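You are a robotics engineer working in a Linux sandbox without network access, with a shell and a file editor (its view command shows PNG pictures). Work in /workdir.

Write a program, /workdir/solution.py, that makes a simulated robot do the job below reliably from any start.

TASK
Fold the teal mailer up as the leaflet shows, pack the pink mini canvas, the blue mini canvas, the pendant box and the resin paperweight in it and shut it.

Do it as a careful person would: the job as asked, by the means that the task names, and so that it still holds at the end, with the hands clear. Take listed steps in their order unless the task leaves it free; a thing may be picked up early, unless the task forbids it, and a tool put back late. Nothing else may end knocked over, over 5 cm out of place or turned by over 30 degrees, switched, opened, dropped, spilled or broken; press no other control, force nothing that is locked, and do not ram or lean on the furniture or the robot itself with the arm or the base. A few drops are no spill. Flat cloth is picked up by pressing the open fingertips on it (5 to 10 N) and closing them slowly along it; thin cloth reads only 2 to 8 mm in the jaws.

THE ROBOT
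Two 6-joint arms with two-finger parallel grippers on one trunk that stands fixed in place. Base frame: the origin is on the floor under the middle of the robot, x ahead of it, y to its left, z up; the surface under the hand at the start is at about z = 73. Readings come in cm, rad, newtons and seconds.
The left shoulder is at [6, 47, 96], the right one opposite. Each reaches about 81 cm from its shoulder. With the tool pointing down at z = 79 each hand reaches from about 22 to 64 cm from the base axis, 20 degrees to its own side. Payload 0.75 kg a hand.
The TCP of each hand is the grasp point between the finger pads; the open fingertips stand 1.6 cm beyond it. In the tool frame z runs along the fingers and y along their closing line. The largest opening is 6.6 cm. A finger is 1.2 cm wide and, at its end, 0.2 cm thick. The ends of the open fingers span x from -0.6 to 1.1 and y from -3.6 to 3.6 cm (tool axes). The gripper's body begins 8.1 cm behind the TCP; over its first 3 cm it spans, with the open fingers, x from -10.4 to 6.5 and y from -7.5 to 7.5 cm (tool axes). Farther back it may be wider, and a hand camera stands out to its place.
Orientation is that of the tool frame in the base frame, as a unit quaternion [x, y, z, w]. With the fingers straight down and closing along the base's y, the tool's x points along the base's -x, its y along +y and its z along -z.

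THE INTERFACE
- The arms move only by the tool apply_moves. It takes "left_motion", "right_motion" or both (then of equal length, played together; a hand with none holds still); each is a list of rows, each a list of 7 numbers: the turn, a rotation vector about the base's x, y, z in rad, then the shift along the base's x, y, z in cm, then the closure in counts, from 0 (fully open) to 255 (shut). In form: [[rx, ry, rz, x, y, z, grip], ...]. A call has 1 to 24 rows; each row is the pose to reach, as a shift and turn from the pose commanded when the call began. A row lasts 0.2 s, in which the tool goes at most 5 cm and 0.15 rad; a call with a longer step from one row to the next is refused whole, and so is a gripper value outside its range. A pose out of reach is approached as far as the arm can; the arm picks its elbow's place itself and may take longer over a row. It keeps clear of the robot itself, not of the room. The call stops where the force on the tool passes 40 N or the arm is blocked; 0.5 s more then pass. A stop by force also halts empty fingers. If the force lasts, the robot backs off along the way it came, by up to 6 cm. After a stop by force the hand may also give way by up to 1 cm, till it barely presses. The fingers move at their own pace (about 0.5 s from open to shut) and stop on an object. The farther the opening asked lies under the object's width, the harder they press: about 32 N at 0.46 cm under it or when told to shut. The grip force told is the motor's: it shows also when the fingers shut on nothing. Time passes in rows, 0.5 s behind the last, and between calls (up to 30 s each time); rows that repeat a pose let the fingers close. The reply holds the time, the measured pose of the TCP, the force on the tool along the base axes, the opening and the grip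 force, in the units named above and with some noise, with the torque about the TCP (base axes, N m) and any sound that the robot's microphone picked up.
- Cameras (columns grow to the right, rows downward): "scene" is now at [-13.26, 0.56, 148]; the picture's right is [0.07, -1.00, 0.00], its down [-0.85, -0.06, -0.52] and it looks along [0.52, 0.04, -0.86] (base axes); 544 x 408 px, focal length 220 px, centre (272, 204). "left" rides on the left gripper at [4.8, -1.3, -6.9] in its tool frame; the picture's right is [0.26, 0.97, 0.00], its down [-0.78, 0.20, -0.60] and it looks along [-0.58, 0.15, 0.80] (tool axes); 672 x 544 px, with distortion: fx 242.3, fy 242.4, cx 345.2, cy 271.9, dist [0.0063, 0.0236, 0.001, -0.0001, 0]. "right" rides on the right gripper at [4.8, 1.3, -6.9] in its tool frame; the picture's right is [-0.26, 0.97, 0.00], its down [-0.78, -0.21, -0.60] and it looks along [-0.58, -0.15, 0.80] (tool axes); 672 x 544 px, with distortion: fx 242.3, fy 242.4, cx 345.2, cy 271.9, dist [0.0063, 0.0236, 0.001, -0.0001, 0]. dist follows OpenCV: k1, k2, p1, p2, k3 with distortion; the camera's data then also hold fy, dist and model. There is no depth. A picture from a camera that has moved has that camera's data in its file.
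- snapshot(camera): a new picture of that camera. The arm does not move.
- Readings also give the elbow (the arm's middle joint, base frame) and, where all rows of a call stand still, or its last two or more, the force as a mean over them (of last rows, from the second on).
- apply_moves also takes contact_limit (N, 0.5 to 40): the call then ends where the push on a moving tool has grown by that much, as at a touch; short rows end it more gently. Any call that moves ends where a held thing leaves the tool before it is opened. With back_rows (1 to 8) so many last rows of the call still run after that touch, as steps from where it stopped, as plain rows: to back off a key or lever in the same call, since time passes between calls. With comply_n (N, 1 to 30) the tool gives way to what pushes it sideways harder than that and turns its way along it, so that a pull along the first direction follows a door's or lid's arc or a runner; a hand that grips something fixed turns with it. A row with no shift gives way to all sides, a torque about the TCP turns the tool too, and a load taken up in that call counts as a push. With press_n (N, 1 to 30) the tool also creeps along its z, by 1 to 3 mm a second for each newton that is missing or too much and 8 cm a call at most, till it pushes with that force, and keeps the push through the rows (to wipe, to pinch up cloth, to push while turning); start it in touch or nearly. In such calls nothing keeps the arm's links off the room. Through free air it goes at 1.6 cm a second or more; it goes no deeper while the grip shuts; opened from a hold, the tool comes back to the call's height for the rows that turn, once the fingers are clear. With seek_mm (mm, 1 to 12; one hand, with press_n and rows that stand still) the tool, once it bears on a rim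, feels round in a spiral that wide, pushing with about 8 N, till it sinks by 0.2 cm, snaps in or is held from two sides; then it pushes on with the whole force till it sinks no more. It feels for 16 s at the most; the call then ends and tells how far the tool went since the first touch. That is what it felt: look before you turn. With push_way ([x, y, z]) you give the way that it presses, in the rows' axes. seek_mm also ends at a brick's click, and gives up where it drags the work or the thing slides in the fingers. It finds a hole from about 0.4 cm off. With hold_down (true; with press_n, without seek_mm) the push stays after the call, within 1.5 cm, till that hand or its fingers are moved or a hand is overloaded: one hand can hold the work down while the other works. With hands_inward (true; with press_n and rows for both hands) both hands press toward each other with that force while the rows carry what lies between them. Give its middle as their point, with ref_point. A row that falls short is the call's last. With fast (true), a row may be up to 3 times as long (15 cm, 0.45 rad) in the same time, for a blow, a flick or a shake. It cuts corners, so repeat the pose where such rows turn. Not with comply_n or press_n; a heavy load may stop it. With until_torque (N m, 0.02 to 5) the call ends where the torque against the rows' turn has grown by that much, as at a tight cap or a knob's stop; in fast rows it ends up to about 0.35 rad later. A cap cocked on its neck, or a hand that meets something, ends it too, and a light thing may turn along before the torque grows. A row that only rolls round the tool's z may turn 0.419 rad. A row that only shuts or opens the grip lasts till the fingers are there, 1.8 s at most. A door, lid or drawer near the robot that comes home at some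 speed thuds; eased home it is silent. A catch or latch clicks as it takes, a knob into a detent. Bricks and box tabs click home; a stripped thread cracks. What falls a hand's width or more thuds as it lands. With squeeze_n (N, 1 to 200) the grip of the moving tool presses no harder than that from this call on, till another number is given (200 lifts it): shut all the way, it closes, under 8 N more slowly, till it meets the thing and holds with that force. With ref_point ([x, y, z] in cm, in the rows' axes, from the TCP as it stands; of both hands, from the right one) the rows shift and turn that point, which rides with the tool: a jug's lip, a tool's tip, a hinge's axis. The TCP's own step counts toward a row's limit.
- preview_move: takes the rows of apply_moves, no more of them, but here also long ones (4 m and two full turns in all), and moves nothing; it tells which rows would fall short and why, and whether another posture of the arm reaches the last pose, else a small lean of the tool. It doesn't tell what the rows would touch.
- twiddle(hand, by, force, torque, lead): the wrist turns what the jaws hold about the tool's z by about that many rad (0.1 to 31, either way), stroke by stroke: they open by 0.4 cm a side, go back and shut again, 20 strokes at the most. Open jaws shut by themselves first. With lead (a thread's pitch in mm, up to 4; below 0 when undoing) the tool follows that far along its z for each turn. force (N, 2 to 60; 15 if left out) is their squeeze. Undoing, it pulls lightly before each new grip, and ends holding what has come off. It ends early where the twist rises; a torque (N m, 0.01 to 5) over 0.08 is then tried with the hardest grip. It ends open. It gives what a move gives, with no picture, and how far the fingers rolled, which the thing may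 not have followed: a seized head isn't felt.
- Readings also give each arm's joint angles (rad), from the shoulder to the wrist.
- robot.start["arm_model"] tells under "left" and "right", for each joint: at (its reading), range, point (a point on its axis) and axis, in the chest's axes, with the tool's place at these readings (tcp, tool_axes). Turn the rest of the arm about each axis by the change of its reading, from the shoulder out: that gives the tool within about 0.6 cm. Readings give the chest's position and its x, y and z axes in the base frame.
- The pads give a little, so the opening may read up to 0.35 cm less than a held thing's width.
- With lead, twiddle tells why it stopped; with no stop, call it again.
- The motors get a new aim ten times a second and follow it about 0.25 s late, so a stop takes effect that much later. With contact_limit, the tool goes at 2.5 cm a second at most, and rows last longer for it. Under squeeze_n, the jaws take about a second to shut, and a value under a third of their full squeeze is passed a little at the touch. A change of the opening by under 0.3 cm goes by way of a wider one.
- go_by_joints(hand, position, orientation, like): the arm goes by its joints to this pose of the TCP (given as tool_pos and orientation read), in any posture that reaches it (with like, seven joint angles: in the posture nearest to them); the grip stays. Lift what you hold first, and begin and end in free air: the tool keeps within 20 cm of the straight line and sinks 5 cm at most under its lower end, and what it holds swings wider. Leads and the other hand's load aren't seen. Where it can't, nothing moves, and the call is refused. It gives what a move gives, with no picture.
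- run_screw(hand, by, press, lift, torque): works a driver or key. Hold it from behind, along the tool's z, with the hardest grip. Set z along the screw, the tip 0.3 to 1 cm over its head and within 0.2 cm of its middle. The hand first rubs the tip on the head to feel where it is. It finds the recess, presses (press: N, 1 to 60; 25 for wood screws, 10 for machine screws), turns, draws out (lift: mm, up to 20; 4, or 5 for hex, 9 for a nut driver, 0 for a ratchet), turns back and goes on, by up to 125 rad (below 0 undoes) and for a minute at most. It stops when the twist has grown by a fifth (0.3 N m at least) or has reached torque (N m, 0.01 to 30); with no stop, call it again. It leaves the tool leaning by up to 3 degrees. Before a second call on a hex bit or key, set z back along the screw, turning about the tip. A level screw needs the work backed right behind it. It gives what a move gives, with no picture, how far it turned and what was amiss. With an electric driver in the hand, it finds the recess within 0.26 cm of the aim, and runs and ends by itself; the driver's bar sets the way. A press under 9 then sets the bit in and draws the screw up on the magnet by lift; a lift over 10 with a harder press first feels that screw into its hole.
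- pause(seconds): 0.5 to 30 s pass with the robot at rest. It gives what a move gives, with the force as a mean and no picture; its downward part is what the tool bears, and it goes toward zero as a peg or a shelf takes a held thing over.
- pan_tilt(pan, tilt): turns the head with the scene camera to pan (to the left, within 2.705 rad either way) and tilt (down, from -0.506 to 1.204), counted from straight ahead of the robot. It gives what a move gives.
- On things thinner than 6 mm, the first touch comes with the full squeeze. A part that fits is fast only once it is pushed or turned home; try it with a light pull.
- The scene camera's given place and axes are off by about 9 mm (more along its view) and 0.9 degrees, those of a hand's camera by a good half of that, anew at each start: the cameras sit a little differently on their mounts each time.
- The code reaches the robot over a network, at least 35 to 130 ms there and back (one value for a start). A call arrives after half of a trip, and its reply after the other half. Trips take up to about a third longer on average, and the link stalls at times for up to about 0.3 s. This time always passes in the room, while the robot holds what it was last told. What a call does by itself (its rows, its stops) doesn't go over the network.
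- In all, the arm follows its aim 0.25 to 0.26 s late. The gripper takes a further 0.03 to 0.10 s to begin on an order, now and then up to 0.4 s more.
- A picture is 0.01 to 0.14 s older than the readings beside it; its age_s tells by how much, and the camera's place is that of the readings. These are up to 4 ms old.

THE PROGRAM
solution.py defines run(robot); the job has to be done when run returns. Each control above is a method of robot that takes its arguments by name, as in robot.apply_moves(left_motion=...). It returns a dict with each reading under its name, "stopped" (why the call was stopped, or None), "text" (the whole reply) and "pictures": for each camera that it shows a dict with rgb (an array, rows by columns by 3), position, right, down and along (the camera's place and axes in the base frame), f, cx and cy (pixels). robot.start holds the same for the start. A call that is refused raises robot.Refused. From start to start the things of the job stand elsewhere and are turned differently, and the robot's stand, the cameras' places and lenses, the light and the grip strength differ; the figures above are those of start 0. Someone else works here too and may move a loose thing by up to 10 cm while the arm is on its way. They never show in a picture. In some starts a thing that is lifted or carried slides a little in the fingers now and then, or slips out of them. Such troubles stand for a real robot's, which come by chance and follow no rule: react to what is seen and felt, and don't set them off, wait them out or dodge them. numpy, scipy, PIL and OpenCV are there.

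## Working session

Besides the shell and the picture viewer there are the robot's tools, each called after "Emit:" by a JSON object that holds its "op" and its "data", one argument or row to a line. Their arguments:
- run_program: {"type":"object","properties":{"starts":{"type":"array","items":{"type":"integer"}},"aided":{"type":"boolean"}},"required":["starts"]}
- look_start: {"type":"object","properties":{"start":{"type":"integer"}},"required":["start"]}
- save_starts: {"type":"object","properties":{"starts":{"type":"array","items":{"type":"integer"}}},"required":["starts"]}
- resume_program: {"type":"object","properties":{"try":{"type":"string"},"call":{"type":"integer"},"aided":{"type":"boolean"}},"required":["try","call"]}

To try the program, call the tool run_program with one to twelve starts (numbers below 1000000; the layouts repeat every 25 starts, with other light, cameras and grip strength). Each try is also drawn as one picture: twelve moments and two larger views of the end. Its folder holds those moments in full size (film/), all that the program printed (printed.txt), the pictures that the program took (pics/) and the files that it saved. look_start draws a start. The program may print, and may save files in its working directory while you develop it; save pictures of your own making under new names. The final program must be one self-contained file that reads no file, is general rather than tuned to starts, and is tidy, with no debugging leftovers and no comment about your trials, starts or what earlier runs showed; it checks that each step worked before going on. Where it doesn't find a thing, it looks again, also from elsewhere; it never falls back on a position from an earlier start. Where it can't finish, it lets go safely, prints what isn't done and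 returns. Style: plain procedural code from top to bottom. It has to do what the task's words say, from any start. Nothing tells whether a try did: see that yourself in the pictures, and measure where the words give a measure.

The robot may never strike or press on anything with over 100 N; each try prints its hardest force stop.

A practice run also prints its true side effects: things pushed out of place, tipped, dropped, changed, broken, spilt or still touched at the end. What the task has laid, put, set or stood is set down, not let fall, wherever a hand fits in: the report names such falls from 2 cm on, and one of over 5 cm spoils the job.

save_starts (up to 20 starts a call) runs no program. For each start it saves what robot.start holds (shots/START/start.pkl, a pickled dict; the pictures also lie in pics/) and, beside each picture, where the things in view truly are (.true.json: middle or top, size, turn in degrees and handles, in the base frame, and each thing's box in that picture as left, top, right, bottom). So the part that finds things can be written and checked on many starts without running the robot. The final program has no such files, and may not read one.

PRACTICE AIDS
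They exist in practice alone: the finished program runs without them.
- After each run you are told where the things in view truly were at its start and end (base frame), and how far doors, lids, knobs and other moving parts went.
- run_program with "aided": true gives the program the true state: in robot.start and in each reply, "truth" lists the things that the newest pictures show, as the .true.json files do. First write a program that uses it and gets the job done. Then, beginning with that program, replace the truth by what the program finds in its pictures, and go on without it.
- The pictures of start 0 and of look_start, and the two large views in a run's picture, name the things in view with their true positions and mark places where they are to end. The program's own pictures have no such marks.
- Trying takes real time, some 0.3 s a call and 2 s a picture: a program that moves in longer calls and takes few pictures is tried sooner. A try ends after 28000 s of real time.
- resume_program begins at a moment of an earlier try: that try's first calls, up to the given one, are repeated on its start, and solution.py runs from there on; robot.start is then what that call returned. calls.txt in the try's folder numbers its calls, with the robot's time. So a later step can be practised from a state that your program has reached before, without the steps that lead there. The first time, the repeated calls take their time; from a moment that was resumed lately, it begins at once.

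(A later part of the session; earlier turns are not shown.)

View /workdir/dev/all.png

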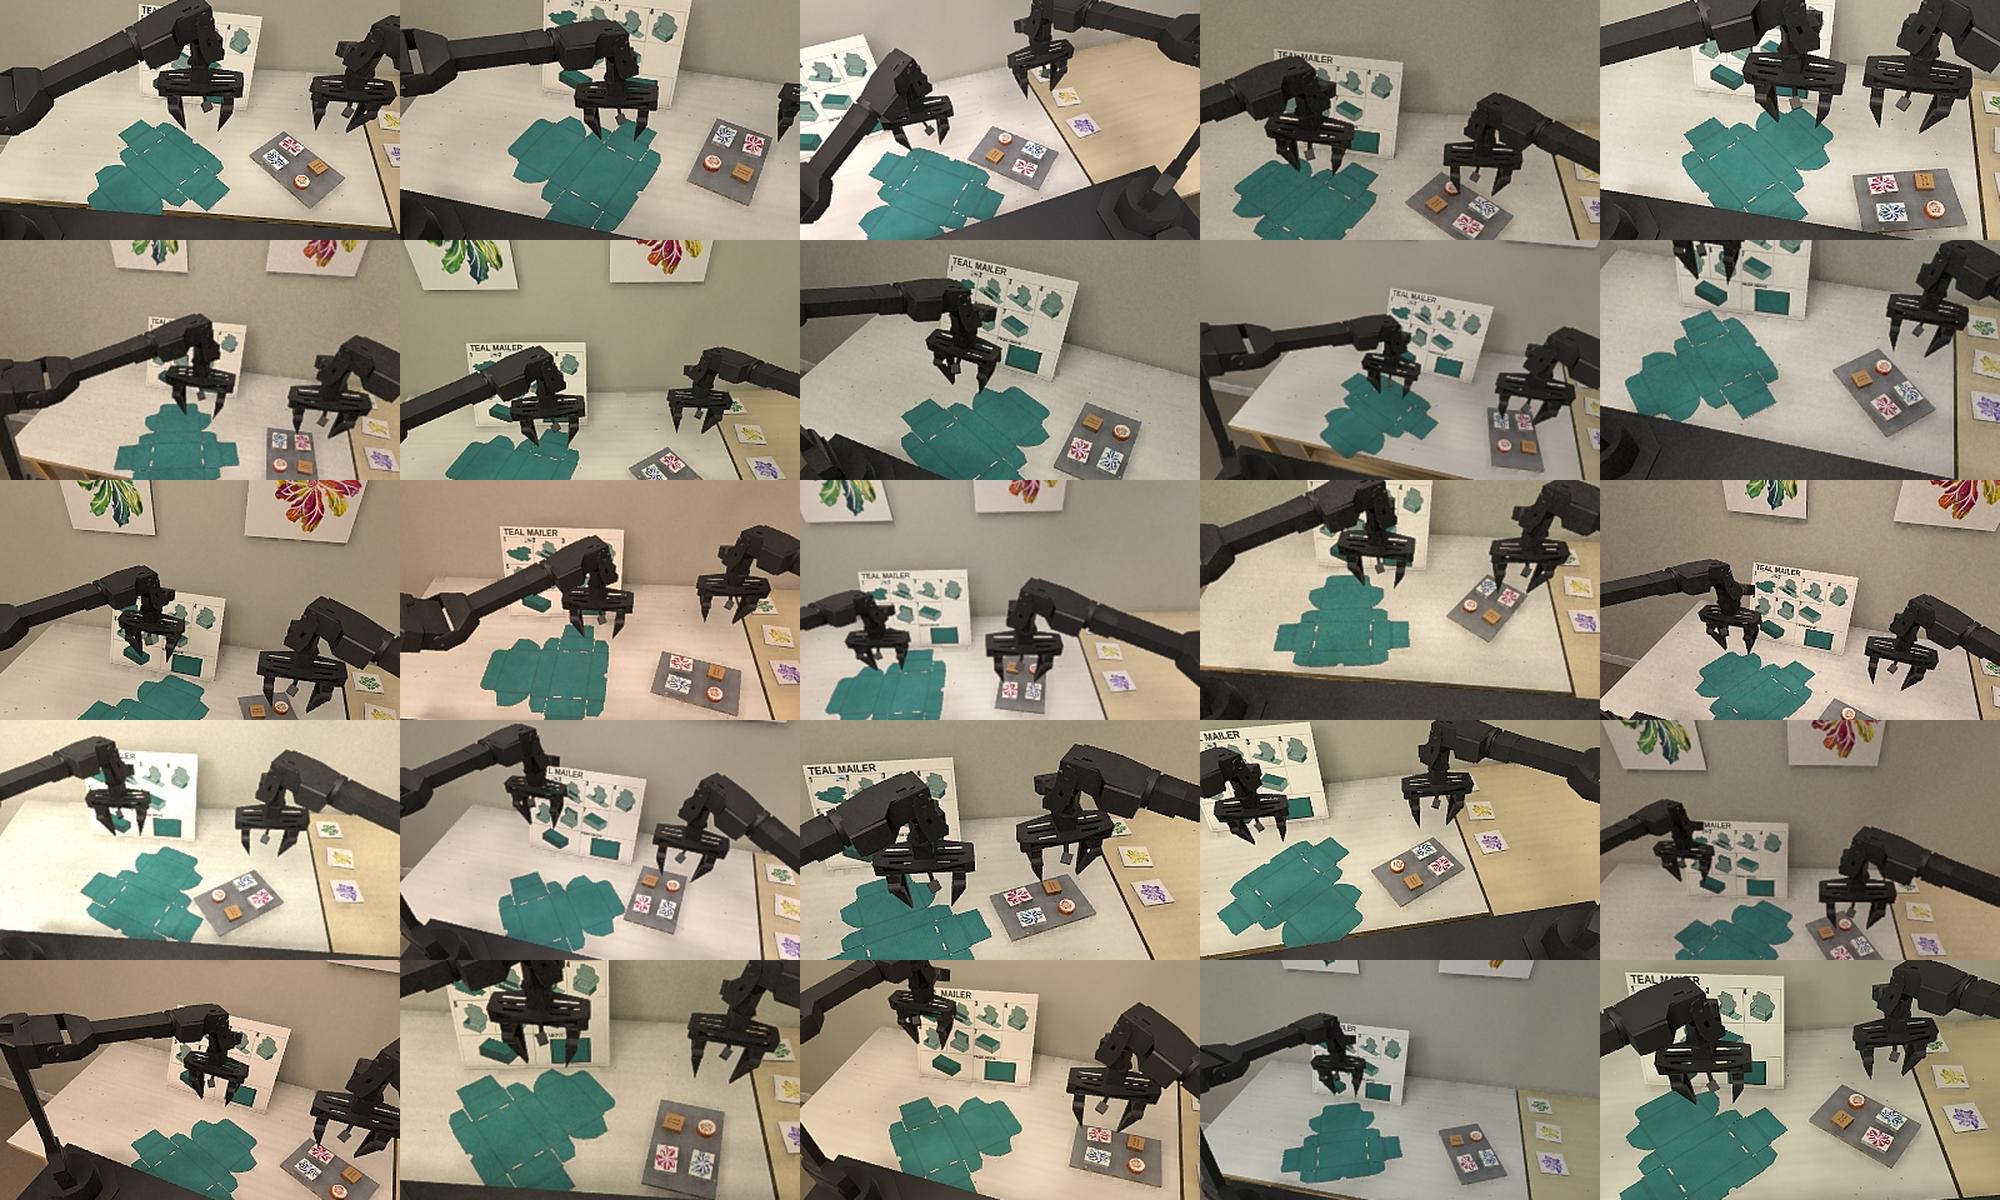

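```bash
cd /workdir; cat > dev/parts.py <<'E'
import json,numpy as np
seen={}
for s in range(25):
    th={}
    for c in ['scene','left','right']:
        for e in json.load(open(f'shots/{s}/pics/000_{c}.true.json'))['things']: th[e['name']]=e
    m=th['teal mailer']; a=np.radians(m['yaw']); R=np.array([[np.cos(a),-np.sin(a),0],[np.sin(a),np.cos(a),0],[0,0,1]]); c=np.array(m['centre']); c[2]=73
    for n,e in th.items():
        if 'pivot' in e:
            seen.setdefault(n,[]).append(np.r_[(np.array(e['centre'])-c)@R,(np.array(e['pivot'])-c)@R,np.array(e['axis'])@R,(np.array(e.get('handles',[c])[0])-c)@R,e['now'],e['shut_open']])
        elif 'top' in e: seen.setdefault(n,[]).append((np.array(e['top'])-c)@R)
np.set_printoptions(precision=2,suppress=True,linewidth=200)
for n,v in seen.items(): print(n,len(v),np.mean(v,0))
E
python3 dev/parts.py
python3 -c "
from PIL import Image
W=Image.new('RGB',(672*3,544*2))
for i,s in enumerate([3,9,12,16,22,23]):
    im=Image.open(f'shots/{s}/pics/000_left.png').rotate(180)
    W.paste(im,(i%3*672,i//3*544))
W.save('dev/all.png')"
```

```text
teal mailer inside 25 [0.02 0.39 0.3 ]
teal mailer left inner wall 13 [-19.16   0.04   0.1  -16.3    0.03   0.1    0.     1.     0.   -21.23   0.04   0.1    0.    90.     0.  ]
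teal mailer left wall top 14 [-15.97   0.04   0.1  -15.64   0.03   0.1    0.     1.     0.     0.     0.     0.     0.    90.     0.  ]
teal mailer left outer wall 21 [-12.73   0.02   0.1   -9.82   0.04   0.1    0.     1.     0.     0.     0.     0.     0.    90.     0.  ]
teal mailer left back ear 18 [-12.09   8.68   0.1   -9.47   8.88   0.1    0.     1.     0.   -14.16   8.28   0.1    0.    90.     0.  ]
teal mailer left front ear 17 [-12.12  -8.64   0.1   -9.5   -8.87   0.1    0.     1.     0.   -14.19  -8.24   0.1    0.    90.     0.  ]
teal mailer left lid wing 8 [-10.74  17.6    0.1   -8.62  17.32   0.1    0.     1.     0.   -12.72  18.85   0.1    0.    90.     0.  ]
teal mailer back wall 25 [ 0.03  8.81  0.1   0.03  5.9   0.1   1.   -0.    0.    0.    0.    0.    0.   90.    0.  ]
teal mailer front wall 23 [-0.   -8.77  0.1   0.   -5.9   0.1  -1.    0.    0.    0.    0.    0.    0.   90.    0.  ]
teal mailer lid 16 [ 0.05 17.44  0.1   0.04 11.69  0.1   1.   -0.    0.    0.    0.    0.    0.   90.    0.  ]
teal mailer right front ear 14 [12.1  -8.69  0.1   9.5  -8.89  0.1  -0.   -1.    0.   14.19 -8.29  0.1   0.   90.    0.  ]
teal mailer right outer wall 20 [12.76 -0.02  0.1   9.84 -0.01  0.1  -0.   -1.    0.    0.    0.    0.    0.   90.    0.  ]
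teal mailer right inner wall 8 [19.18 -0.04  0.1  16.33 -0.03  0.1  -0.   -1.    0.   21.26 -0.06  0.1   0.   90.    0.  ]
teal mailer right wall top 11 [16.   -0.    0.1  15.64 -0.03  0.1  -0.   -1.    0.    0.    0.    0.    0.   90.    0.  ]
teal mailer right back ear 14 [12.15  8.64  0.1   9.54  8.85  0.1  -0.   -1.    0.   14.23  8.24  0.1   0.   90.    0.  ]
teal mailer right lid wing 8 [10.86 17.54  0.1   8.73 17.29  0.1  -0.   -1.    0.   12.83 18.78  0.1   0.   90.    0.  ]
teal mailer tuck flap 2 [ 0.21 25.71  0.1   0.18 23.11  0.1   1.   -0.    0.    0.18 27.46  0.1   0.   90.    0.  ]
```

View /workdir/dev/all.png

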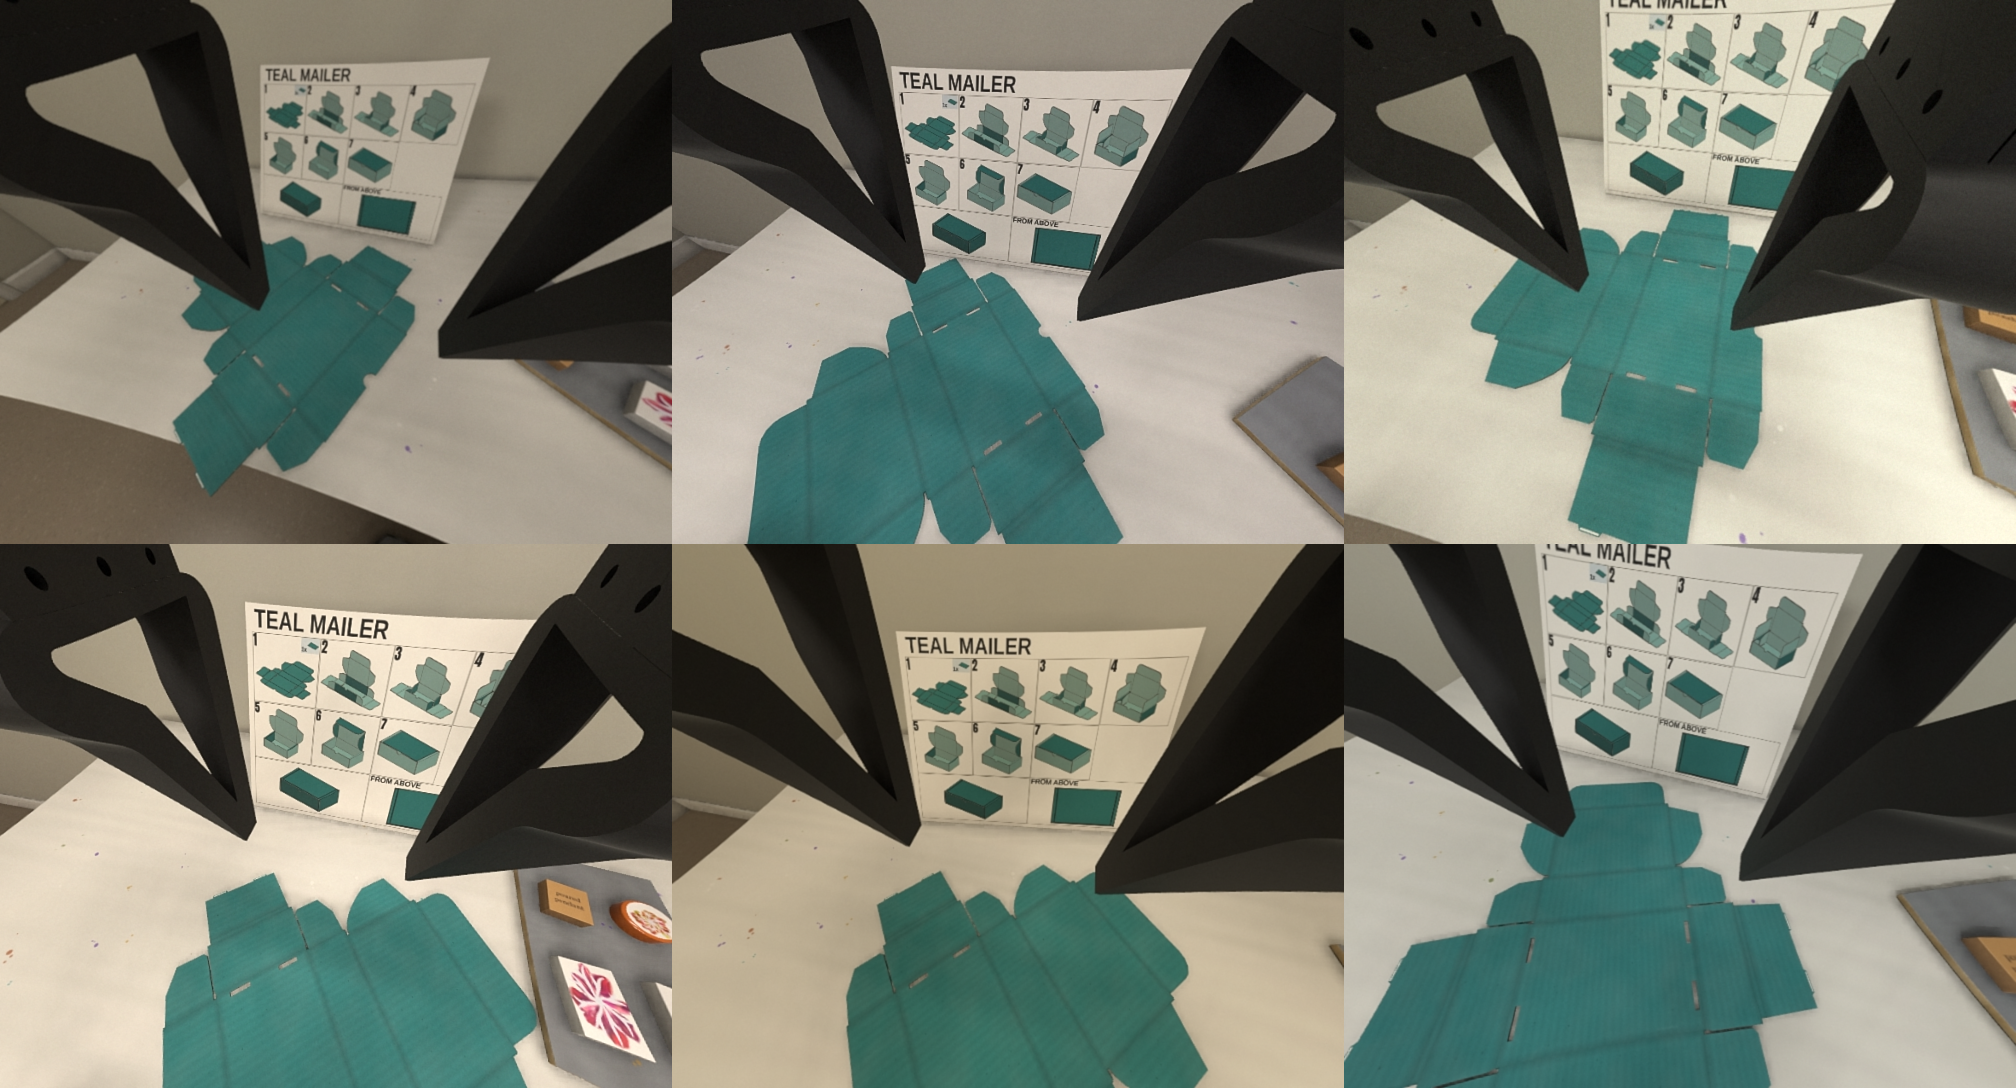

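```bash
cd /workdir; cat > solution.py <<'E'
import numpy as np, pickle
from scipy.spatial.transform import Rotation as Rot
def run(robot):
    s=robot.start
    print([k for k in s]); print(dir(robot))
    cmd={h:[np.array(s[h+'_tool_pos']),Rot.from_quat(s[h+'_orientation'])] for h in ('left','right')}
    def go(h,p,R,g=0,step=3.0):
        p0,R0=cmd[h]; d=np.array(p)-p0; w=(R*R0.inv()).as_rotvec()
        n=int(max(np.linalg.norm(d)/step,np.linalg.norm(w)/0.12))+1
        rows=[list(w*(i+1)/n)+list(d*(i+1)/n)+[g] for i in range(n)]
        r=robot.apply_moves(**{h+'_motion':rows}); cmd[h]=[np.array(p),R]
        print(r['text']); print({k:list(v.keys()) for k,v in r['pictures'].items()})
        return r
    D=Rot.from_quat([0,1,0,0])
    go('left',[45,34,100],Rot.from_euler('y',-40,degrees=True)*D)
    r=robot.snapshot(camera='left'); print(r['text'])
    go('left',[54,32,96],Rot.from_euler('y',-50,degrees=True)*D)
    r=robot.snapshot(camera='left')
    go('left',[56,24,96],Rot.from_euler('y',-50,degrees=True)*D)
    r=robot.snapshot(camera='left')
    go('left',[56,28,89],Rot.from_euler('y',-50,degrees=True)*D)
    r=robot.snapshot(camera='left')
    go('left',[40,34,102],Rot.from_euler('y',20,degrees=True)*D)
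    r=robot.snapshot(camera='left')
    go('left',[40,34,102],Rot.from_euler('y',20,degrees=True)*D,255)
    r=robot.snapshot(camera='left')
    r=robot.snapshot(camera='scene')
    r=robot.pan_tilt(pan=0.0,tilt=1.0); print(r['text'],r['pictures'].keys())
    r=robot.preview_move(right_motion=[[0,0,0,0,30,-20,0]]); print(r)
E
```

```text
(no output)
```

Emit:
{"op": "run_program", "data": {
  "starts": [16],
  "aided": true
}}

```text
start 16: the program ran to its end; ended at 12 s after 15 calls; force stops 0; side effects: none; picture: runs/003_start16/film.png
truly, at the start (base frame, cm): teal mailer middle [30.8, 34.1, 73.1], turned -142.0 degrees; pink mini canvas middle [44.8, 2.5, 74.9], turned -91.0 degrees; teal mailer inside top [31.1, 33.8, 73.3], turned -142.0 degrees; blue mini canvas middle [44.6, -5.7, 74.9], turned -98.0 degrees; pendant box middle [55.7, 1.6, 75.0], turned -101.0 degrees; resin paperweight middle [55.6, -6.6, 75.0], turned -95.0 degrees; teal mailer left back ear middle [45.7, 34.7, 73.1], turned to 0.0 degrees (shut 90.0, open 0.0); teal mailer left lid wing middle [50.1, 26.9, 73.1], turned to 0.0 degrees (shut 90.0, open 0.0); teal mailer back wall middle [36.2, 27.2, 73.1], turned to -0.0 degrees (shut 90.0, open 0.0); teal mailer left outer wall middle [40.9, 41.9, 73.1], turned to -0.0 degrees (shut 90.0, open 0.0); teal mailer left wall top middle [43.5, 43.9, 73.1], turned to 0.0 degrees (shut 90.0, open 0.0); teal mailer lid middle [41.5, 20.3, 73.1], turned to -0.0 degrees (shut 90.0, open 0.0); teal mailer left inner wall middle [46.0, 45.9, 73.1], turned to 0.0 degrees (shut 90.0, open 0.0); order board middle [50.4, -2.0, 73.5], turned -95.0 degrees; teal mailer right lid wing middle [33.0, 13.6, 73.1], turned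 to 0.0 degrees (shut 90.0, open 0.0); teal mailer left front ear middle [35.1, 48.4, 73.1], turned to -0.0 degrees (shut 90.0, open 0.0)
truly, at the end (base frame, cm): teal mailer middle [30.8, 34.1, 73.1], turned -142.0 degrees; pink mini canvas middle [44.8, 2.5, 74.9], turned -91.0 degrees; teal mailer inside top [31.1, 33.8, 73.3], turned -142.0 degrees; blue mini canvas middle [44.6, -5.7, 74.9], turned -98.0 degrees; pendant box middle [55.7, 1.6, 75.0], turned -101.0 degrees; resin paperweight middle [55.6, -6.6, 75.0], turned -95.0 degrees; teal mailer left back ear middle [45.7, 34.7, 73.1], turned to 0.0 degrees (shut 90.0, open 0.0); teal mailer back wall middle [36.2, 27.2, 73.1], turned to -0.0 degrees (shut 90.0, open 0.0); teal mailer left outer wall middle [40.9, 41.9, 73.1], turned to -0.0 degrees (shut 90.0, open 0.0); teal mailer left wall top middle [43.5, 43.9, 73.1], turned to 0.0 degrees (shut 90.0, open 0.0); teal mailer left lid wing middle [50.1, 26.9, 73.1], turned to 0.0 degrees (shut 90.0, open 0.0); teal mailer left inner wall middle [46.0, 45.9, 73.1], turned to 0.0 degrees (shut 90.0, open 0.0); teal mailer lid middle [41.5, 20.3, 73.1], turned to -0.0 degrees (shut 90.0, open 0.0); order board middle [50.4, -2.0, 73.5], turned -95.0 degrees; teal mailer left front ear middle [35.1, 48.4, 73.1], turned to -0.0 degrees (shut 90.0, open 0.0); teal mailer front wall middle [25.5, 41.1, 73.1], turned to 0.0 degrees (shut 90.0, open 0.0)
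truly, parts that move: teal mailer left back ear turns from 90 (shut) to 0 (open) degrees: 0 at the start, 0 to 0 on the way, 0 at the end; teal mailer left lid wing turns from 90 (shut) to 0 (open) degrees: 0 at the start, 0 to 0 on the way, 0 at the end; teal mailer back wall turns from 90 (shut) to 0 (open) degrees: -0 at the start, -0 to -0 on the way, -0 at the end; teal mailer left outer wall turns from 90 (shut) to 0 (open) degrees: -0 at the start, -0 to -0 on the way, -0 at the end; teal mailer left wall top turns from 90 (shut) to 0 (open) degrees: 0 at the start, 0 to 0 on the way, 0 at the end; teal mailer lid turns from 90 (shut) to 0 (open) degrees: -0 at the start, -0 to -0 on the way, -0 at the end; teal mailer left inner wall turns from 90 (shut) to 0 (open) degrees: 0 at the start, 0 to 0 on the way, 0 at the end; teal mailer right lid wing turns from 90 (shut) to 0 (open) degrees: 0 at the start, 0 to 0 on the way, 0 at the end
 'size': [5.0, 7.0, 1.6], 'yaw': -91.0, 'tilt': 0, 'foot_top_z': [74.1, 75.7]}, {'name': 'teal mailer inside', 'top': [31.1, 33.8, 73.3], 'size': [15.2, 9.1], 'yaw': -142.0}, {'name': 'blue mini canvas', 'centre': [44.6, -5.7, 74.9], 'size': [5.0, 7.0, 1.6], 'yaw': -98.0, 'tilt': 0, 'foot_top_z': [74.1, 75.7]}, {'name': 'pendant box', 'centre': [55.7, 1.6, 75.0], 'size': [4.6, 4.6, 1.8], 'yaw': -101.0, 'tilt': 0, 'foot_top_z': [74.1, 75.9]}, {'name': 'resin paperweight', 'centre': [55.6, -6.6, 75.0], 'size': [4.8, 4.8, 1.8], 'yaw': -95.0, 'tilt': 0, 'foot_top_z': [74.1, 75.9]}, {'name': 'teal mailer left back ear', 'centre': [45.7, 34.7, 73.1], 'handles': [[47.1, 36.3, 73.1]], 'moves': 'turns', 'axis': [0.61, -0.79, 0.0], 'pivot': [43.8, 32.9, 73.1], 'now': 0.0, 'shut_open': [90.0, 0.0]}, {'name': 'teal mailer back wall', 'centre':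 [36.2, 27.2, 73.1], 'moves': 'turns', 'axis': [-0.79, -0.61, 0.0], 'pivot': [34.4, 29.5, 73.1], 'now': -0.0, 'shut_open': [90.0, 0.0]}, {'name': 'teal mailer left outer wall', 'centre': [40.9, 41.9, 73.1], 'moves': 'turns', 'axis': [0.61, -0.79, 0.0], 'pivot': [38.6, 40.1, 73.1], 'now': -0.0, 'shut_open': [90.0, 0.0]}, {'name': 'teal mailer left wall top', 'centre': [43.5, 43.9, 73.1], 'moves': 'turns', 'axis': [0.61, -0.79, 0.0], 'pivot': [43.2, 43.7, 73.1], 'now': 0.0, 'shut_open': [90.0, 0.0]}, {'name': 'teal mailer left lid wing', 'centre': [50.1, 26.9, 73.1], 'handles': [[52.5, 27.1, 73.1]], 'moves': 'turns', 'axis': [0.61, -0.79, 0.0], 'pivot': [48.3, 25.8, 73.1], 'now': 0.0, 'shut_open': [90.0, 0.0]}, {'name': 'teal mailer left inner wall', 'centre': [46.0, 45.9, 73.1], 'handles': [[47.6, 47.1, 73.1]], 'moves': 'turns', 'axis': [0.61, -0.79, 0.0], 'pivot': [43.7, 44.1, 73.1], 'now': 0.0, 'shut_open': [90.0, 0.0]}, {'name': 'teal mailer lid', 'centre': [41.5, 20.3, 73.1], 'moves': 'turns', 'axis': [-0.79, -0.61, 0.0], 'pivot': [38.0, 24.9, 73.1], 'now': -0.0, 'shut_open': [90.0, 0.0]}, {'name': 'order board', 'centre': [50.4, -2.0, 73.5], 'size': [17.0, 26.0, 1.1], 'yaw': -95.0, 'tilt': 0, 'foot_top_z': [73.0, 74.1]}, {'name': 'teal mailer left front ear', 'centre': [35.1, 48.4, 73.1], 'handles': [[37.0, 49.4, 73.1]], 'moves': 'turns', 'axis': [0.61, -0.79, 0.0], 'pivot': [32.9, 47.0, 73.1], 'now': -0.0, 'shut_open': [90.0, 0.0]}, {'name': 'teal mailer front wall', 'centre': [25.5, 41.1, 73.1], 'moves': 'turns', 'axis': [0.79, 0.61, 0.0], 'pivot': [27.2, 38.8, 73.1], 'now': 0.0, 'shut_open': [90.0, 0.0]}], 'pictures': {}}
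```

```bash
cd /workdir; ls -R runs/003_start16; cat runs/003_start16/calls.txt; cut -c1-400 runs/003_start16/printed.txt | head -60; tail -30 runs/003_start16/printed.txt | cut -c1-900
```

```text
runs/003_start16:
calls.txt
film
film.png
pics
printed.txt
solution.py

runs/003_start16/film:
00_0s.png
01_0s.png
02_6s.png
03_6s.png
04_6s.png
05_6s.png
06_11s.png
07_11s.png
08_11s.png
09_11s.png
10_12s.png
11_12s.png

runs/003_start16/pics:
000_left.json
000_left.png
000_right.json
000_right.png
000_scene.json
000_scene.png
002_left.json
002_left.png
004_left.json
004_left.png
006_left.json
006_left.png
009_left.json
009_left.png
011_left.json
011_left.png
013_left.json
013_left.png
014_scene.json
014_scene.png
1 1.8 s apply_moves
2 1.9 s snapshot
3 3.4 s apply_moves
4 3.5 s snapshot
5 4.8 s apply_moves
6 4.9 s snapshot
7 6.1 s apply_moves
8 6.2 s snapshot
9 9.0 s apply_moves
10 9.1 s snapshot
11 10.3 s apply_moves
12 10.4 s snapshot
13 10.6 s snapshot
14 11.8 s pan_tilt
15 11.9 s preview_move
['stopped', 'text', 't', 'left_tool_pos', 'left_orientation', 'left_ft_force', 'left_torque', 'left_grip_width', 'left_grip_force', 'left_joint angles', 'left_elbow', 'right_tool_pos', 'right_orientation', 'right_ft_force', 'right_torque', 'right_grip_width', 'right_grip_force', 'right_joint angles', 'right_elbow', 'chest position', 'chest axes', 'head pan, tilt', 'truth', 'pictures', 'arm_model']
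['Refused', '__class__', '__delattr__', '__dict__', '__dir__', '__doc__', '__eq__', '__firstlineno__', '__format__', '__ge__', '__getattr__', '__getattribute__', '__getstate__', '__gt__', '__hash__', '__init__', '__init_subclass__', '__le__', '__lt__', '__module__', '__ne__', '__new__', '__reduce__', '__reduce_ex__', '__repr__', '__setattr__', '__sizeof__', '__static_attributes__', '__str__', '__s
t: 1.8
left_tool_pos: [45.09, 34.11, 99.4]
left_orientation: [-0.002, 0.943, 0.003, 0.334]
left_ft_force: [12.8, -4.7, 0.0]
left_torque: [0.06, 0.16, 0.14]
left_grip_width: 6.59
left_grip_force: 0.1
left_joint angles: [0.456, -0.134, 0.0, 2.101, -0.513, 0.613, 0.798]
left_elbow: [7.69, 46.2, 126.5]
right_tool_pos: [35.14, -4.48, 102.48]
right_orientation: [0.0, 1.0, -0.005, -0.003]
right_ft_force: [-3.6, -5.5, -3.4]
right_torque: [0.09, -0.18, 0.0]
right_grip_width: 6.59
right_grip_force: 0.1
right_joint angles: [0.97, 0.623, 0.0, 0.761, 0.0, 1.772, 0.969]
right_elbow: [18.59, -28.6, 116.91]
left joints allow a turn about the tool's z of: [3.84, -2.269]
chest position: [-0.01, 0.0, 96.0]
chest axes: [[1.0, 0.0, 0.0], [0.0, 1.0, 0.0], [0.0, 0.0, 1.0]]
head pan, tilt: [0.246, 0.96]
{}
taken
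t: 3.4
left_tool_pos: [53.38, 32.04, 96.15]
left_orientation: [0.001, 0.906, 0.001, 0.424]
left_ft_force: [-10.9, 3.0, 2.8]
left_torque: [0.15, 0.09, 0.26]
left_grip_width: 6.59
left_grip_force: 0.1
left_joint angles: [0.436, 0.136, 0.0, 1.995, -1.077, 0.379, 1.333]
left_elbow: [15.02, 42.79, 124.89]
right_tool_pos: [35.15, -4.48, 102.49]
right_orientation: [0.0, 1.0, -0.005, -0.003]
right_ft_force: [-3.0, -3.4, -2.4]
right_torque: [0.11, -0.14, -0.03]
right_grip_width: 6.59
right_grip_force: 0.1
right_joint angles: [0.97, 0.623, 0.0, 0.761, 0.0, 1.772, 0.969]
right_elbow: [18.59, -28.6, 116.91]
left joints allow a turn about the tool's z of: [4.363, -1.745]
chest position: [-0.01, 0.0, 96.0]
chest axes: [[1.0, 0.0, 0.0], [0.0, 1.0, 0.0], [0.0, 0.0, 1.0]]
head pan, tilt: [0.246, 0.96]
{}
t: 4.8
left_tool_pos: [55.61, 24.31, 96.07]
left_orientation: [0.001, 0.905, 0.0, 0.425]
left_ft_force: [-11.4, 7.3, -0.6]
left_torque: [-0.13, -0.08, -0.23]
left_grip_width: 6.59
left_grip_force: 0.2
left_joint angles: [0.585, 0.3, 0.0, 1.758, -1.012, 0.522, 1.344]
left_elbow: [18.12, 38.99, 122.9]
right_tool_pos: [35.15, -4.48, 102.5]
right_orientation: [0.0, 1.0, -0.005, -0.003]
right_ft_force: [-2.8, -3.6, -2.4]
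right_torque: [0.11, -0.12, -0.04]
right_grip_width: 6.59
right_grip_force: 0.1
right_joint angles: [0.97, 0.623, 0.0, 0.761, 0.0, 1.772, 0.969]
right_elbow: [18.59, -28.6, 116.91]
left joints allow a turn about the tool's z of: [3.316, -2.618]
chest position: [-0.01, 0.0, 96.0]
chest axes: [[1.0, 0.0, 0.0], [0.0, 1.0, 0.0], [0.0, 0.0, 1.0]]
head pan, tilt: [0.246, 0.96]
{}
t: 11.8
left_tool_pos: [39.8, 33.98, 102.42]
left_orientation: [-0.002, 0.986, -0.003, -0.169]
left_ft_force: [-10.5, 2.4, -3.3]
left_torque: [0.05, -0.08, 0.01]
left_grip_width: 0.0
left_grip_force: 25.4
left_joint angles: [0.309, 0.229, 0.0, 1.429, 0.11, 1.806, 0.321]
left_elbow: [18.02, 43.2, 123.9]
right_tool_pos: [35.16, -4.48, 102.51]
right_orientation: [0.0, 1.0, -0.005, -0.003]
right_ft_force: [-0.8, -2.0, -1.0]
right_torque: [0.08, -0.1, 0.02]
right_grip_width: 6.59
right_grip_force: 0.1
right_joint angles: [0.97, 0.623, 0.0, 0.759, 0.0, 1.772, 0.969]
right_elbow: [18.59, -28.6, 116.91]
chest position: [-0.01, 0.0, 96.0]
chest axes: [[1.0, 0.0, 0.0], [0.0, 1.0, 0.0], [0.0, 0.0, 1.0]]
head pan, tilt: [0.002, 0.998] dict_keys([])
{'stopped': None, 'text': 'right hand would fall short: row 1 (row 1: the arm is stretched; short by 29.9 cm and 0.0 rad; no clear posture reaches the last pose from here)', 'right hand would fall short': 'row 1 (row 1: the arm is stretched; short by 29.9 cm and 0.0 rad; no clear posture reaches the last pose from here)', 'truth': [{'name': 'teal mailer', 'centre': [30.8, 34.1, 73.1], 'size': [19.6, 11.8, 0.3], 'yaw': -142.0, 'tilt': 0, 'foot_top_z': [73.0, 73.3]}, {'name': 'pink mini canvas', 'centre': [44.8, 2.5, 74.9], 'size': [5.0, 7.0, 1.6], 'yaw': -91.0, 'tilt': 0, 'foot_top_z': [74.1, 75.7]}, {'name': 'teal mailer inside', 'top': [31.1, 33.8, 73.3], 'size': [15.2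, 9.1], 'yaw': -142.0}, {'name': 'blue mini canvas', 'centre': [44.6, -5.7, 74.9], 'size': [5.0, 7.0, 1.6], 'yaw': -98.0, 'tilt': 0, 'foot_top_z': [74.1, 75.7]}, {'name': 'pendant box', 'centre': [55.7, 1.6, 75.0], 'size':
```

View /workdir/runs/003_start16/film.png

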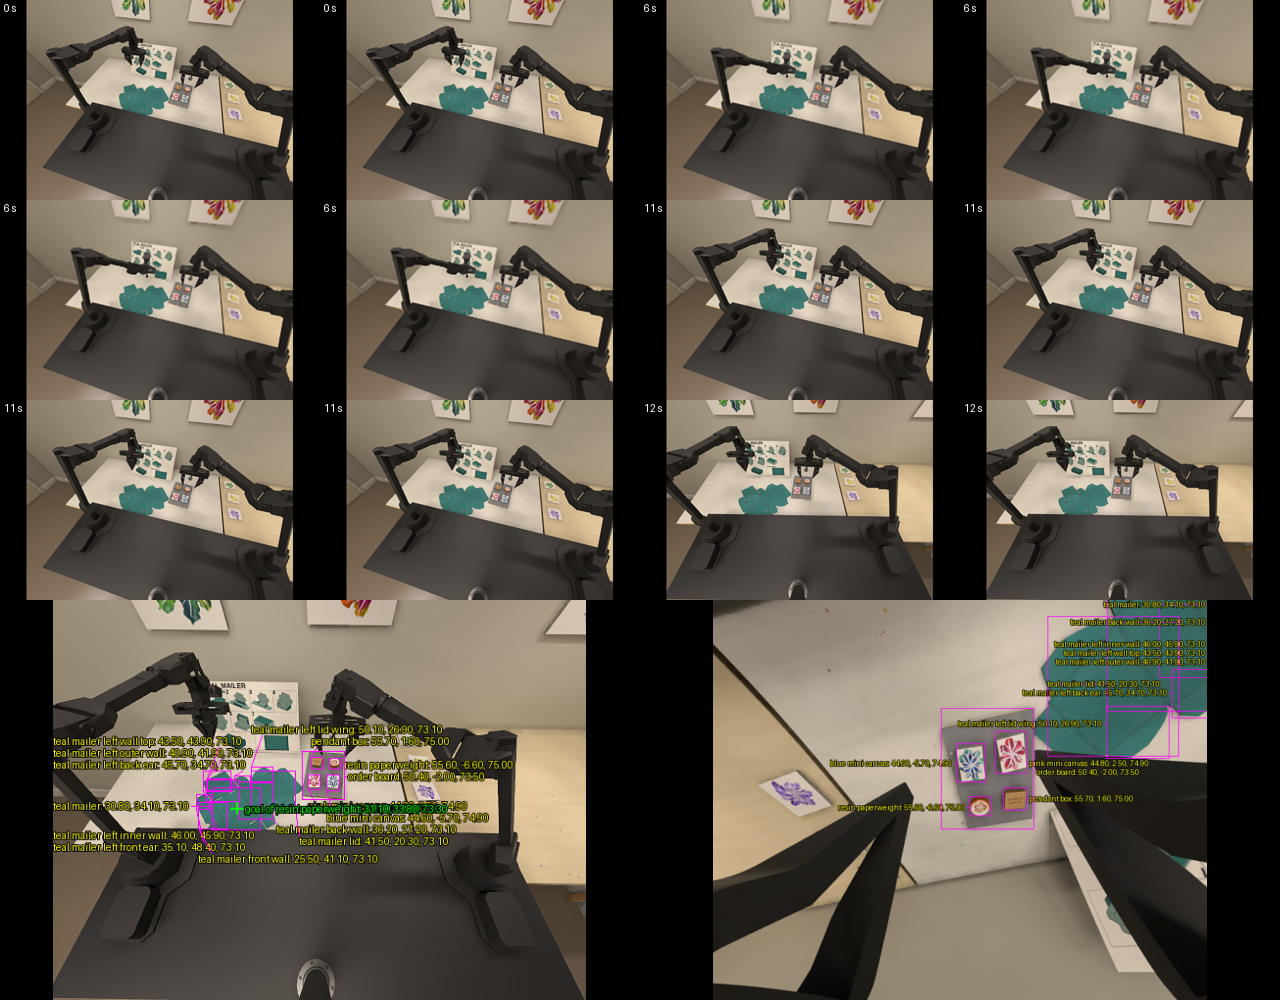

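```bash
cd /workdir; cat > dev/mont.py <<'E'
import sys,glob
from PIL import Image, ImageDraw
# usage: mont.py cols scale files...
cols=int(sys.argv[1]); sc=float(sys.argv[2]); fs=sys.argv[3:]
ims=[]
for f in fs:
    im=Image.open(f).convert('RGB')
    if ('left' in f.split('/')[-1] or 'right' in f.split('/')[-1]): im=im.rotate(180)
    im=im.resize((int(im.width*sc),int(im.height*sc)),Image.LANCZOS); ImageDraw.Draw(im).text((3,3),f.split('/')[-1],fill=(255,255,0)); ims.append(im)
w=max(i.width for i in ims);h=max(i.height for i in ims)
W=Image.new('RGB',(w*cols,h*((len(ims)+cols-1)//cols)))
for i,im in enumerate(ims): W.paste(im,(i%cols*w,i//cols*h))
W.save('/workdir/dev/m.png')
E
cd runs/003_start16/pics; python3 /workdir/dev/mont.py 3 1 002_left.png 004_left.png 006_left.png 009_left.png 011_left.png 013_left.png
```

```text
(no output)
```

View /workdir/dev/m.png

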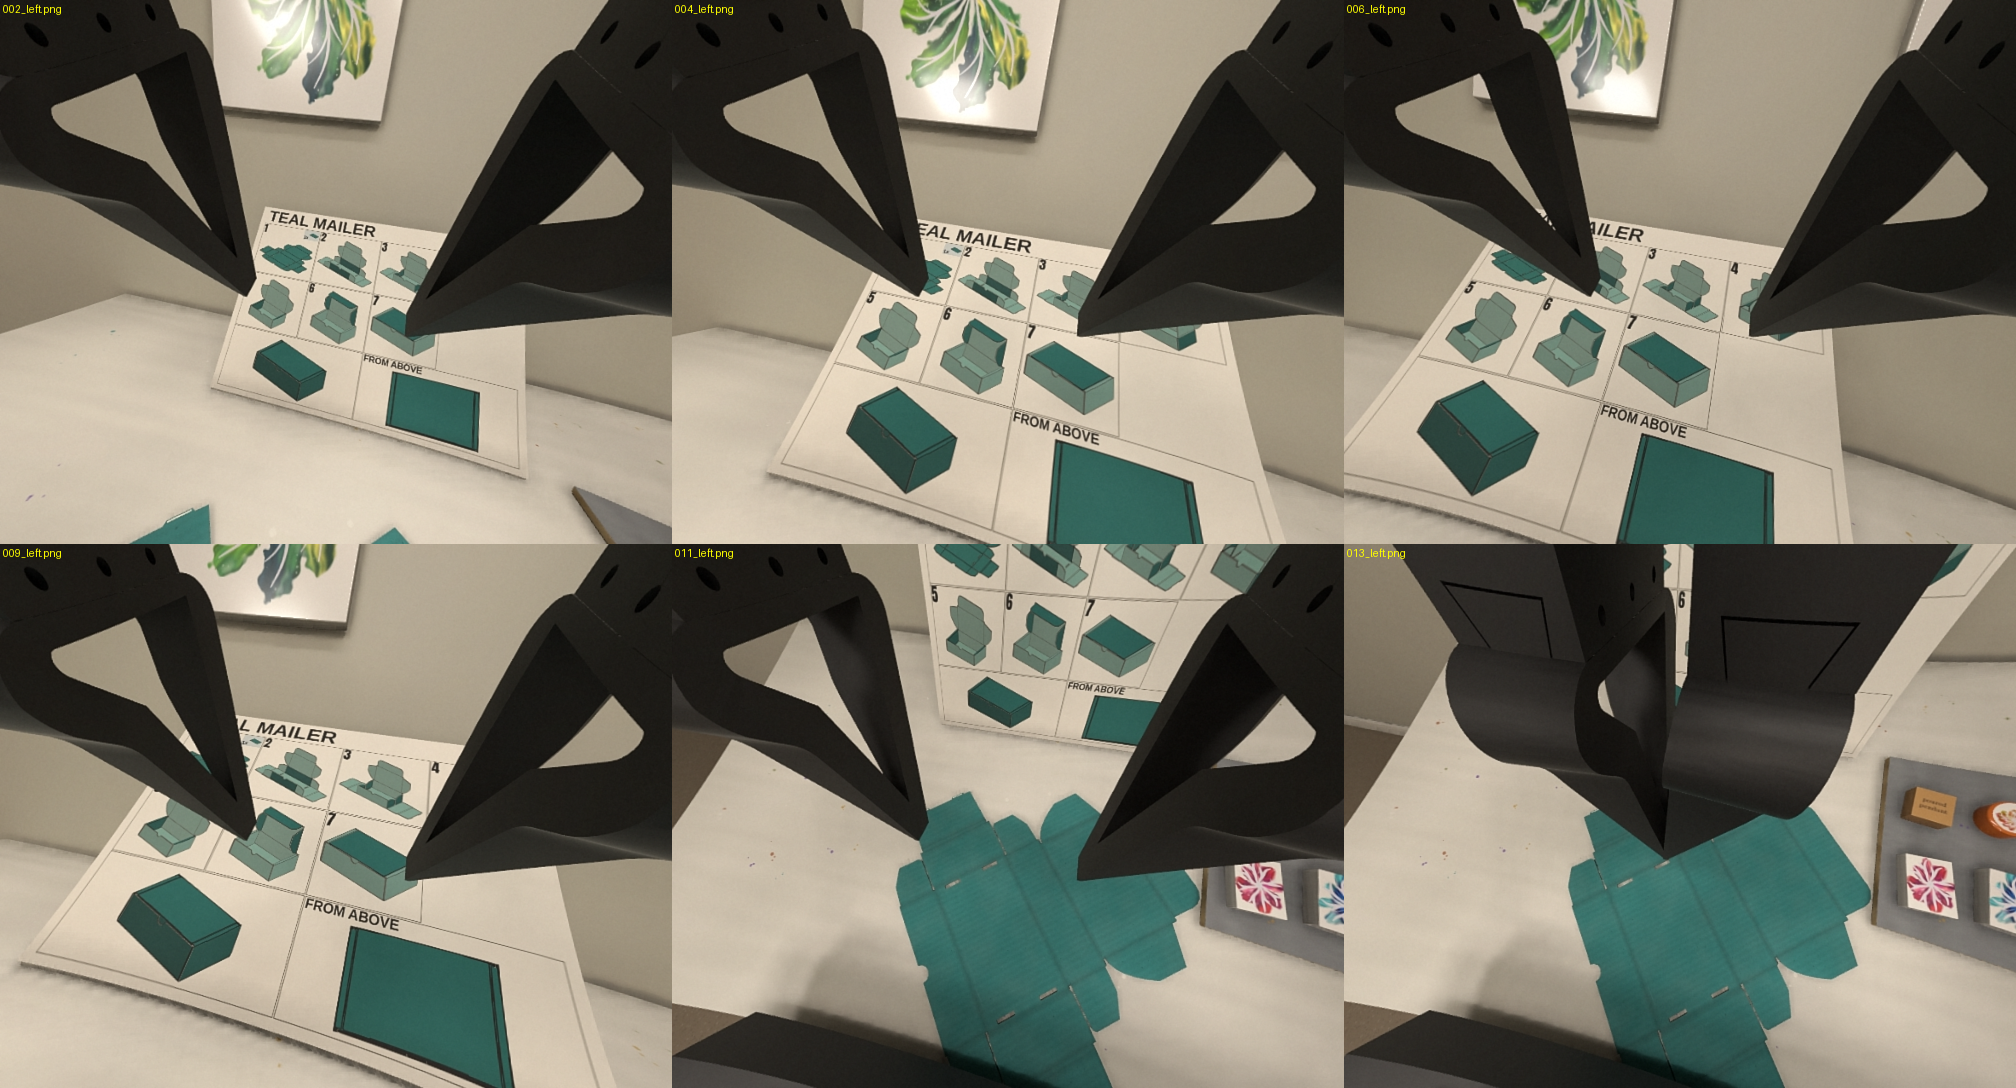

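```bash
cd /workdir; python3 -c "
from PIL import Image
a=Image.open('runs/003_start16/pics/004_left.png').rotate(180).crop((150,220,530,500)).resize((1140,840),Image.LANCZOS)
b=Image.open('shots/16/pics/000_left.png').rotate(180).crop((240,70,500,260)).resize((1140,833),Image.LANCZOS)
W=Image.new('RGB',(2280,840));W.paste(a,(0,0));W.paste(b,(1140,0));W.resize((1900,700),Image.LANCZOS).save('dev/m.png')"
```

```text
(no output)
```

View /workdir/dev/m.png

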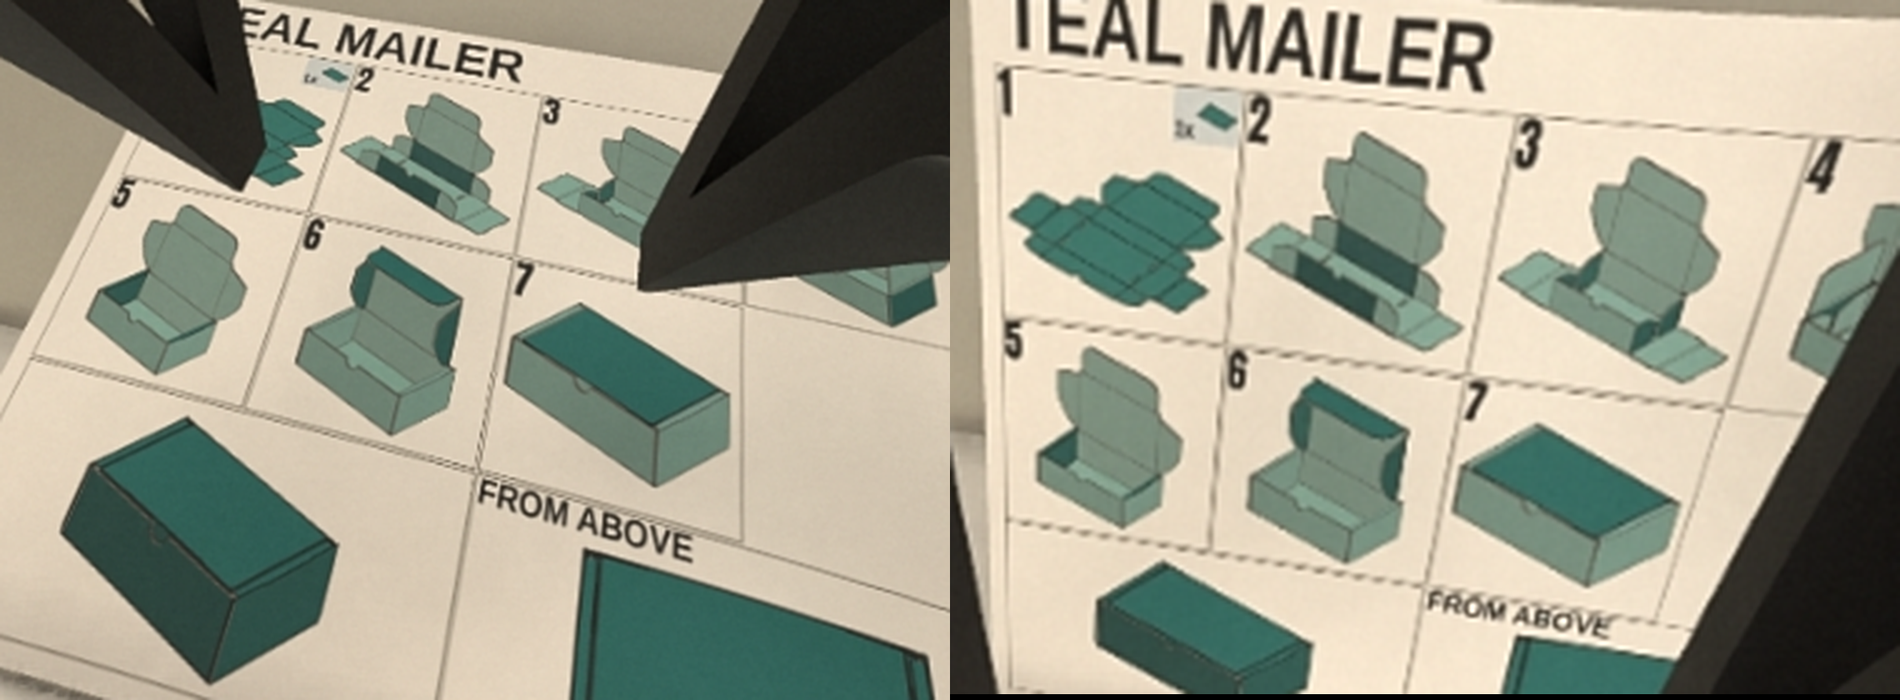

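```bash
cd /workdir; cat > dev/u.py <<'E'
import json,pickle,numpy as np,cv2,glob
from PIL import Image
from scipy.spatial.transform import Rotation as Rot
np.set_printoptions(precision=2,suppress=True,linewidth=200)
def load(f):
    f=f.replace('.png','')
    p=json.load(open(f+'.json')); p={k:(np.array(v,float) if isinstance(v,list) else v) for k,v in p.items()}
    p['rgb']=np.array(Image.open(f+'.png').convert('RGB')); return p
def truth(s):
    th={}
    for c in ['scene','left','right']:
        for e in json.load(open(f'/workdir/shots/{s}/pics/000_{c}.true.json'))['things']: th[e['name']]=e
    return th
def proj(p,X):
    R=np.array([p['right'],p['down'],p['along']]); c=(np.asarray(X,float)-p['position'])@R.T
    z=np.maximum(c[...,2],1e-3); x=c[...,0]/z; y=c[...,1]/z
    if 'dist' in p:
        k1,k2,p1,p2,k3=p['dist']; r=np.minimum(x*x+y*y,9); g=1+k1*r+k2*r*r+k3*r**3
        x,y=x*g+2*p1*x*y+p2*(r+2*x*x),y*g+p1*(r+2*y*y)+2*p2*x*y
    return np.stack([p['f']*x+p['cx'],p.get('fy',p['f'])*y+p['cy']],-1)
def rect(p,x0,x1,y0,y1,res,z=73.0):
    xs=np.arange(x1,x0,-1/res); ys=np.arange(y1,y0,-1/res)
    X,Y=np.meshgrid(xs,ys,indexing='ij'); uv=proj(p,np.stack([X,Y,0*X+z],-1)).astype(np.float32)
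    return cv2.remap(p['rgb'],uv[...,0],uv[...,1],cv2.INTER_LINEAR)
E
cat > dev/top.py <<'E'
from u import *
T=[]
for s in range(25):
    p=load(f'/workdir/shots/{s}/pics/000_scene'); im=rect(p,0,100,-50,80,3)
    for x in range(0,100,20): cv2.line(im,(0,(100-x)*3),(390,(100-x)*3),(255,0,0),1)
    for y in range(-40,80,20): cv2.line(im,((80-y)*3,0),((80-y)*3,300),(255,0,0) if y else (0,0,255),1)
    cv2.putText(im,str(s),(3,20),0,0.7,(255,255,0),2); T.append(im)
Image.fromarray(np.vstack([np.hstack(T[i*5:i*5+5]) for i in range(5)])).save('m.png')
E
cd dev; python3 top.py
```

```text
(no output)
```

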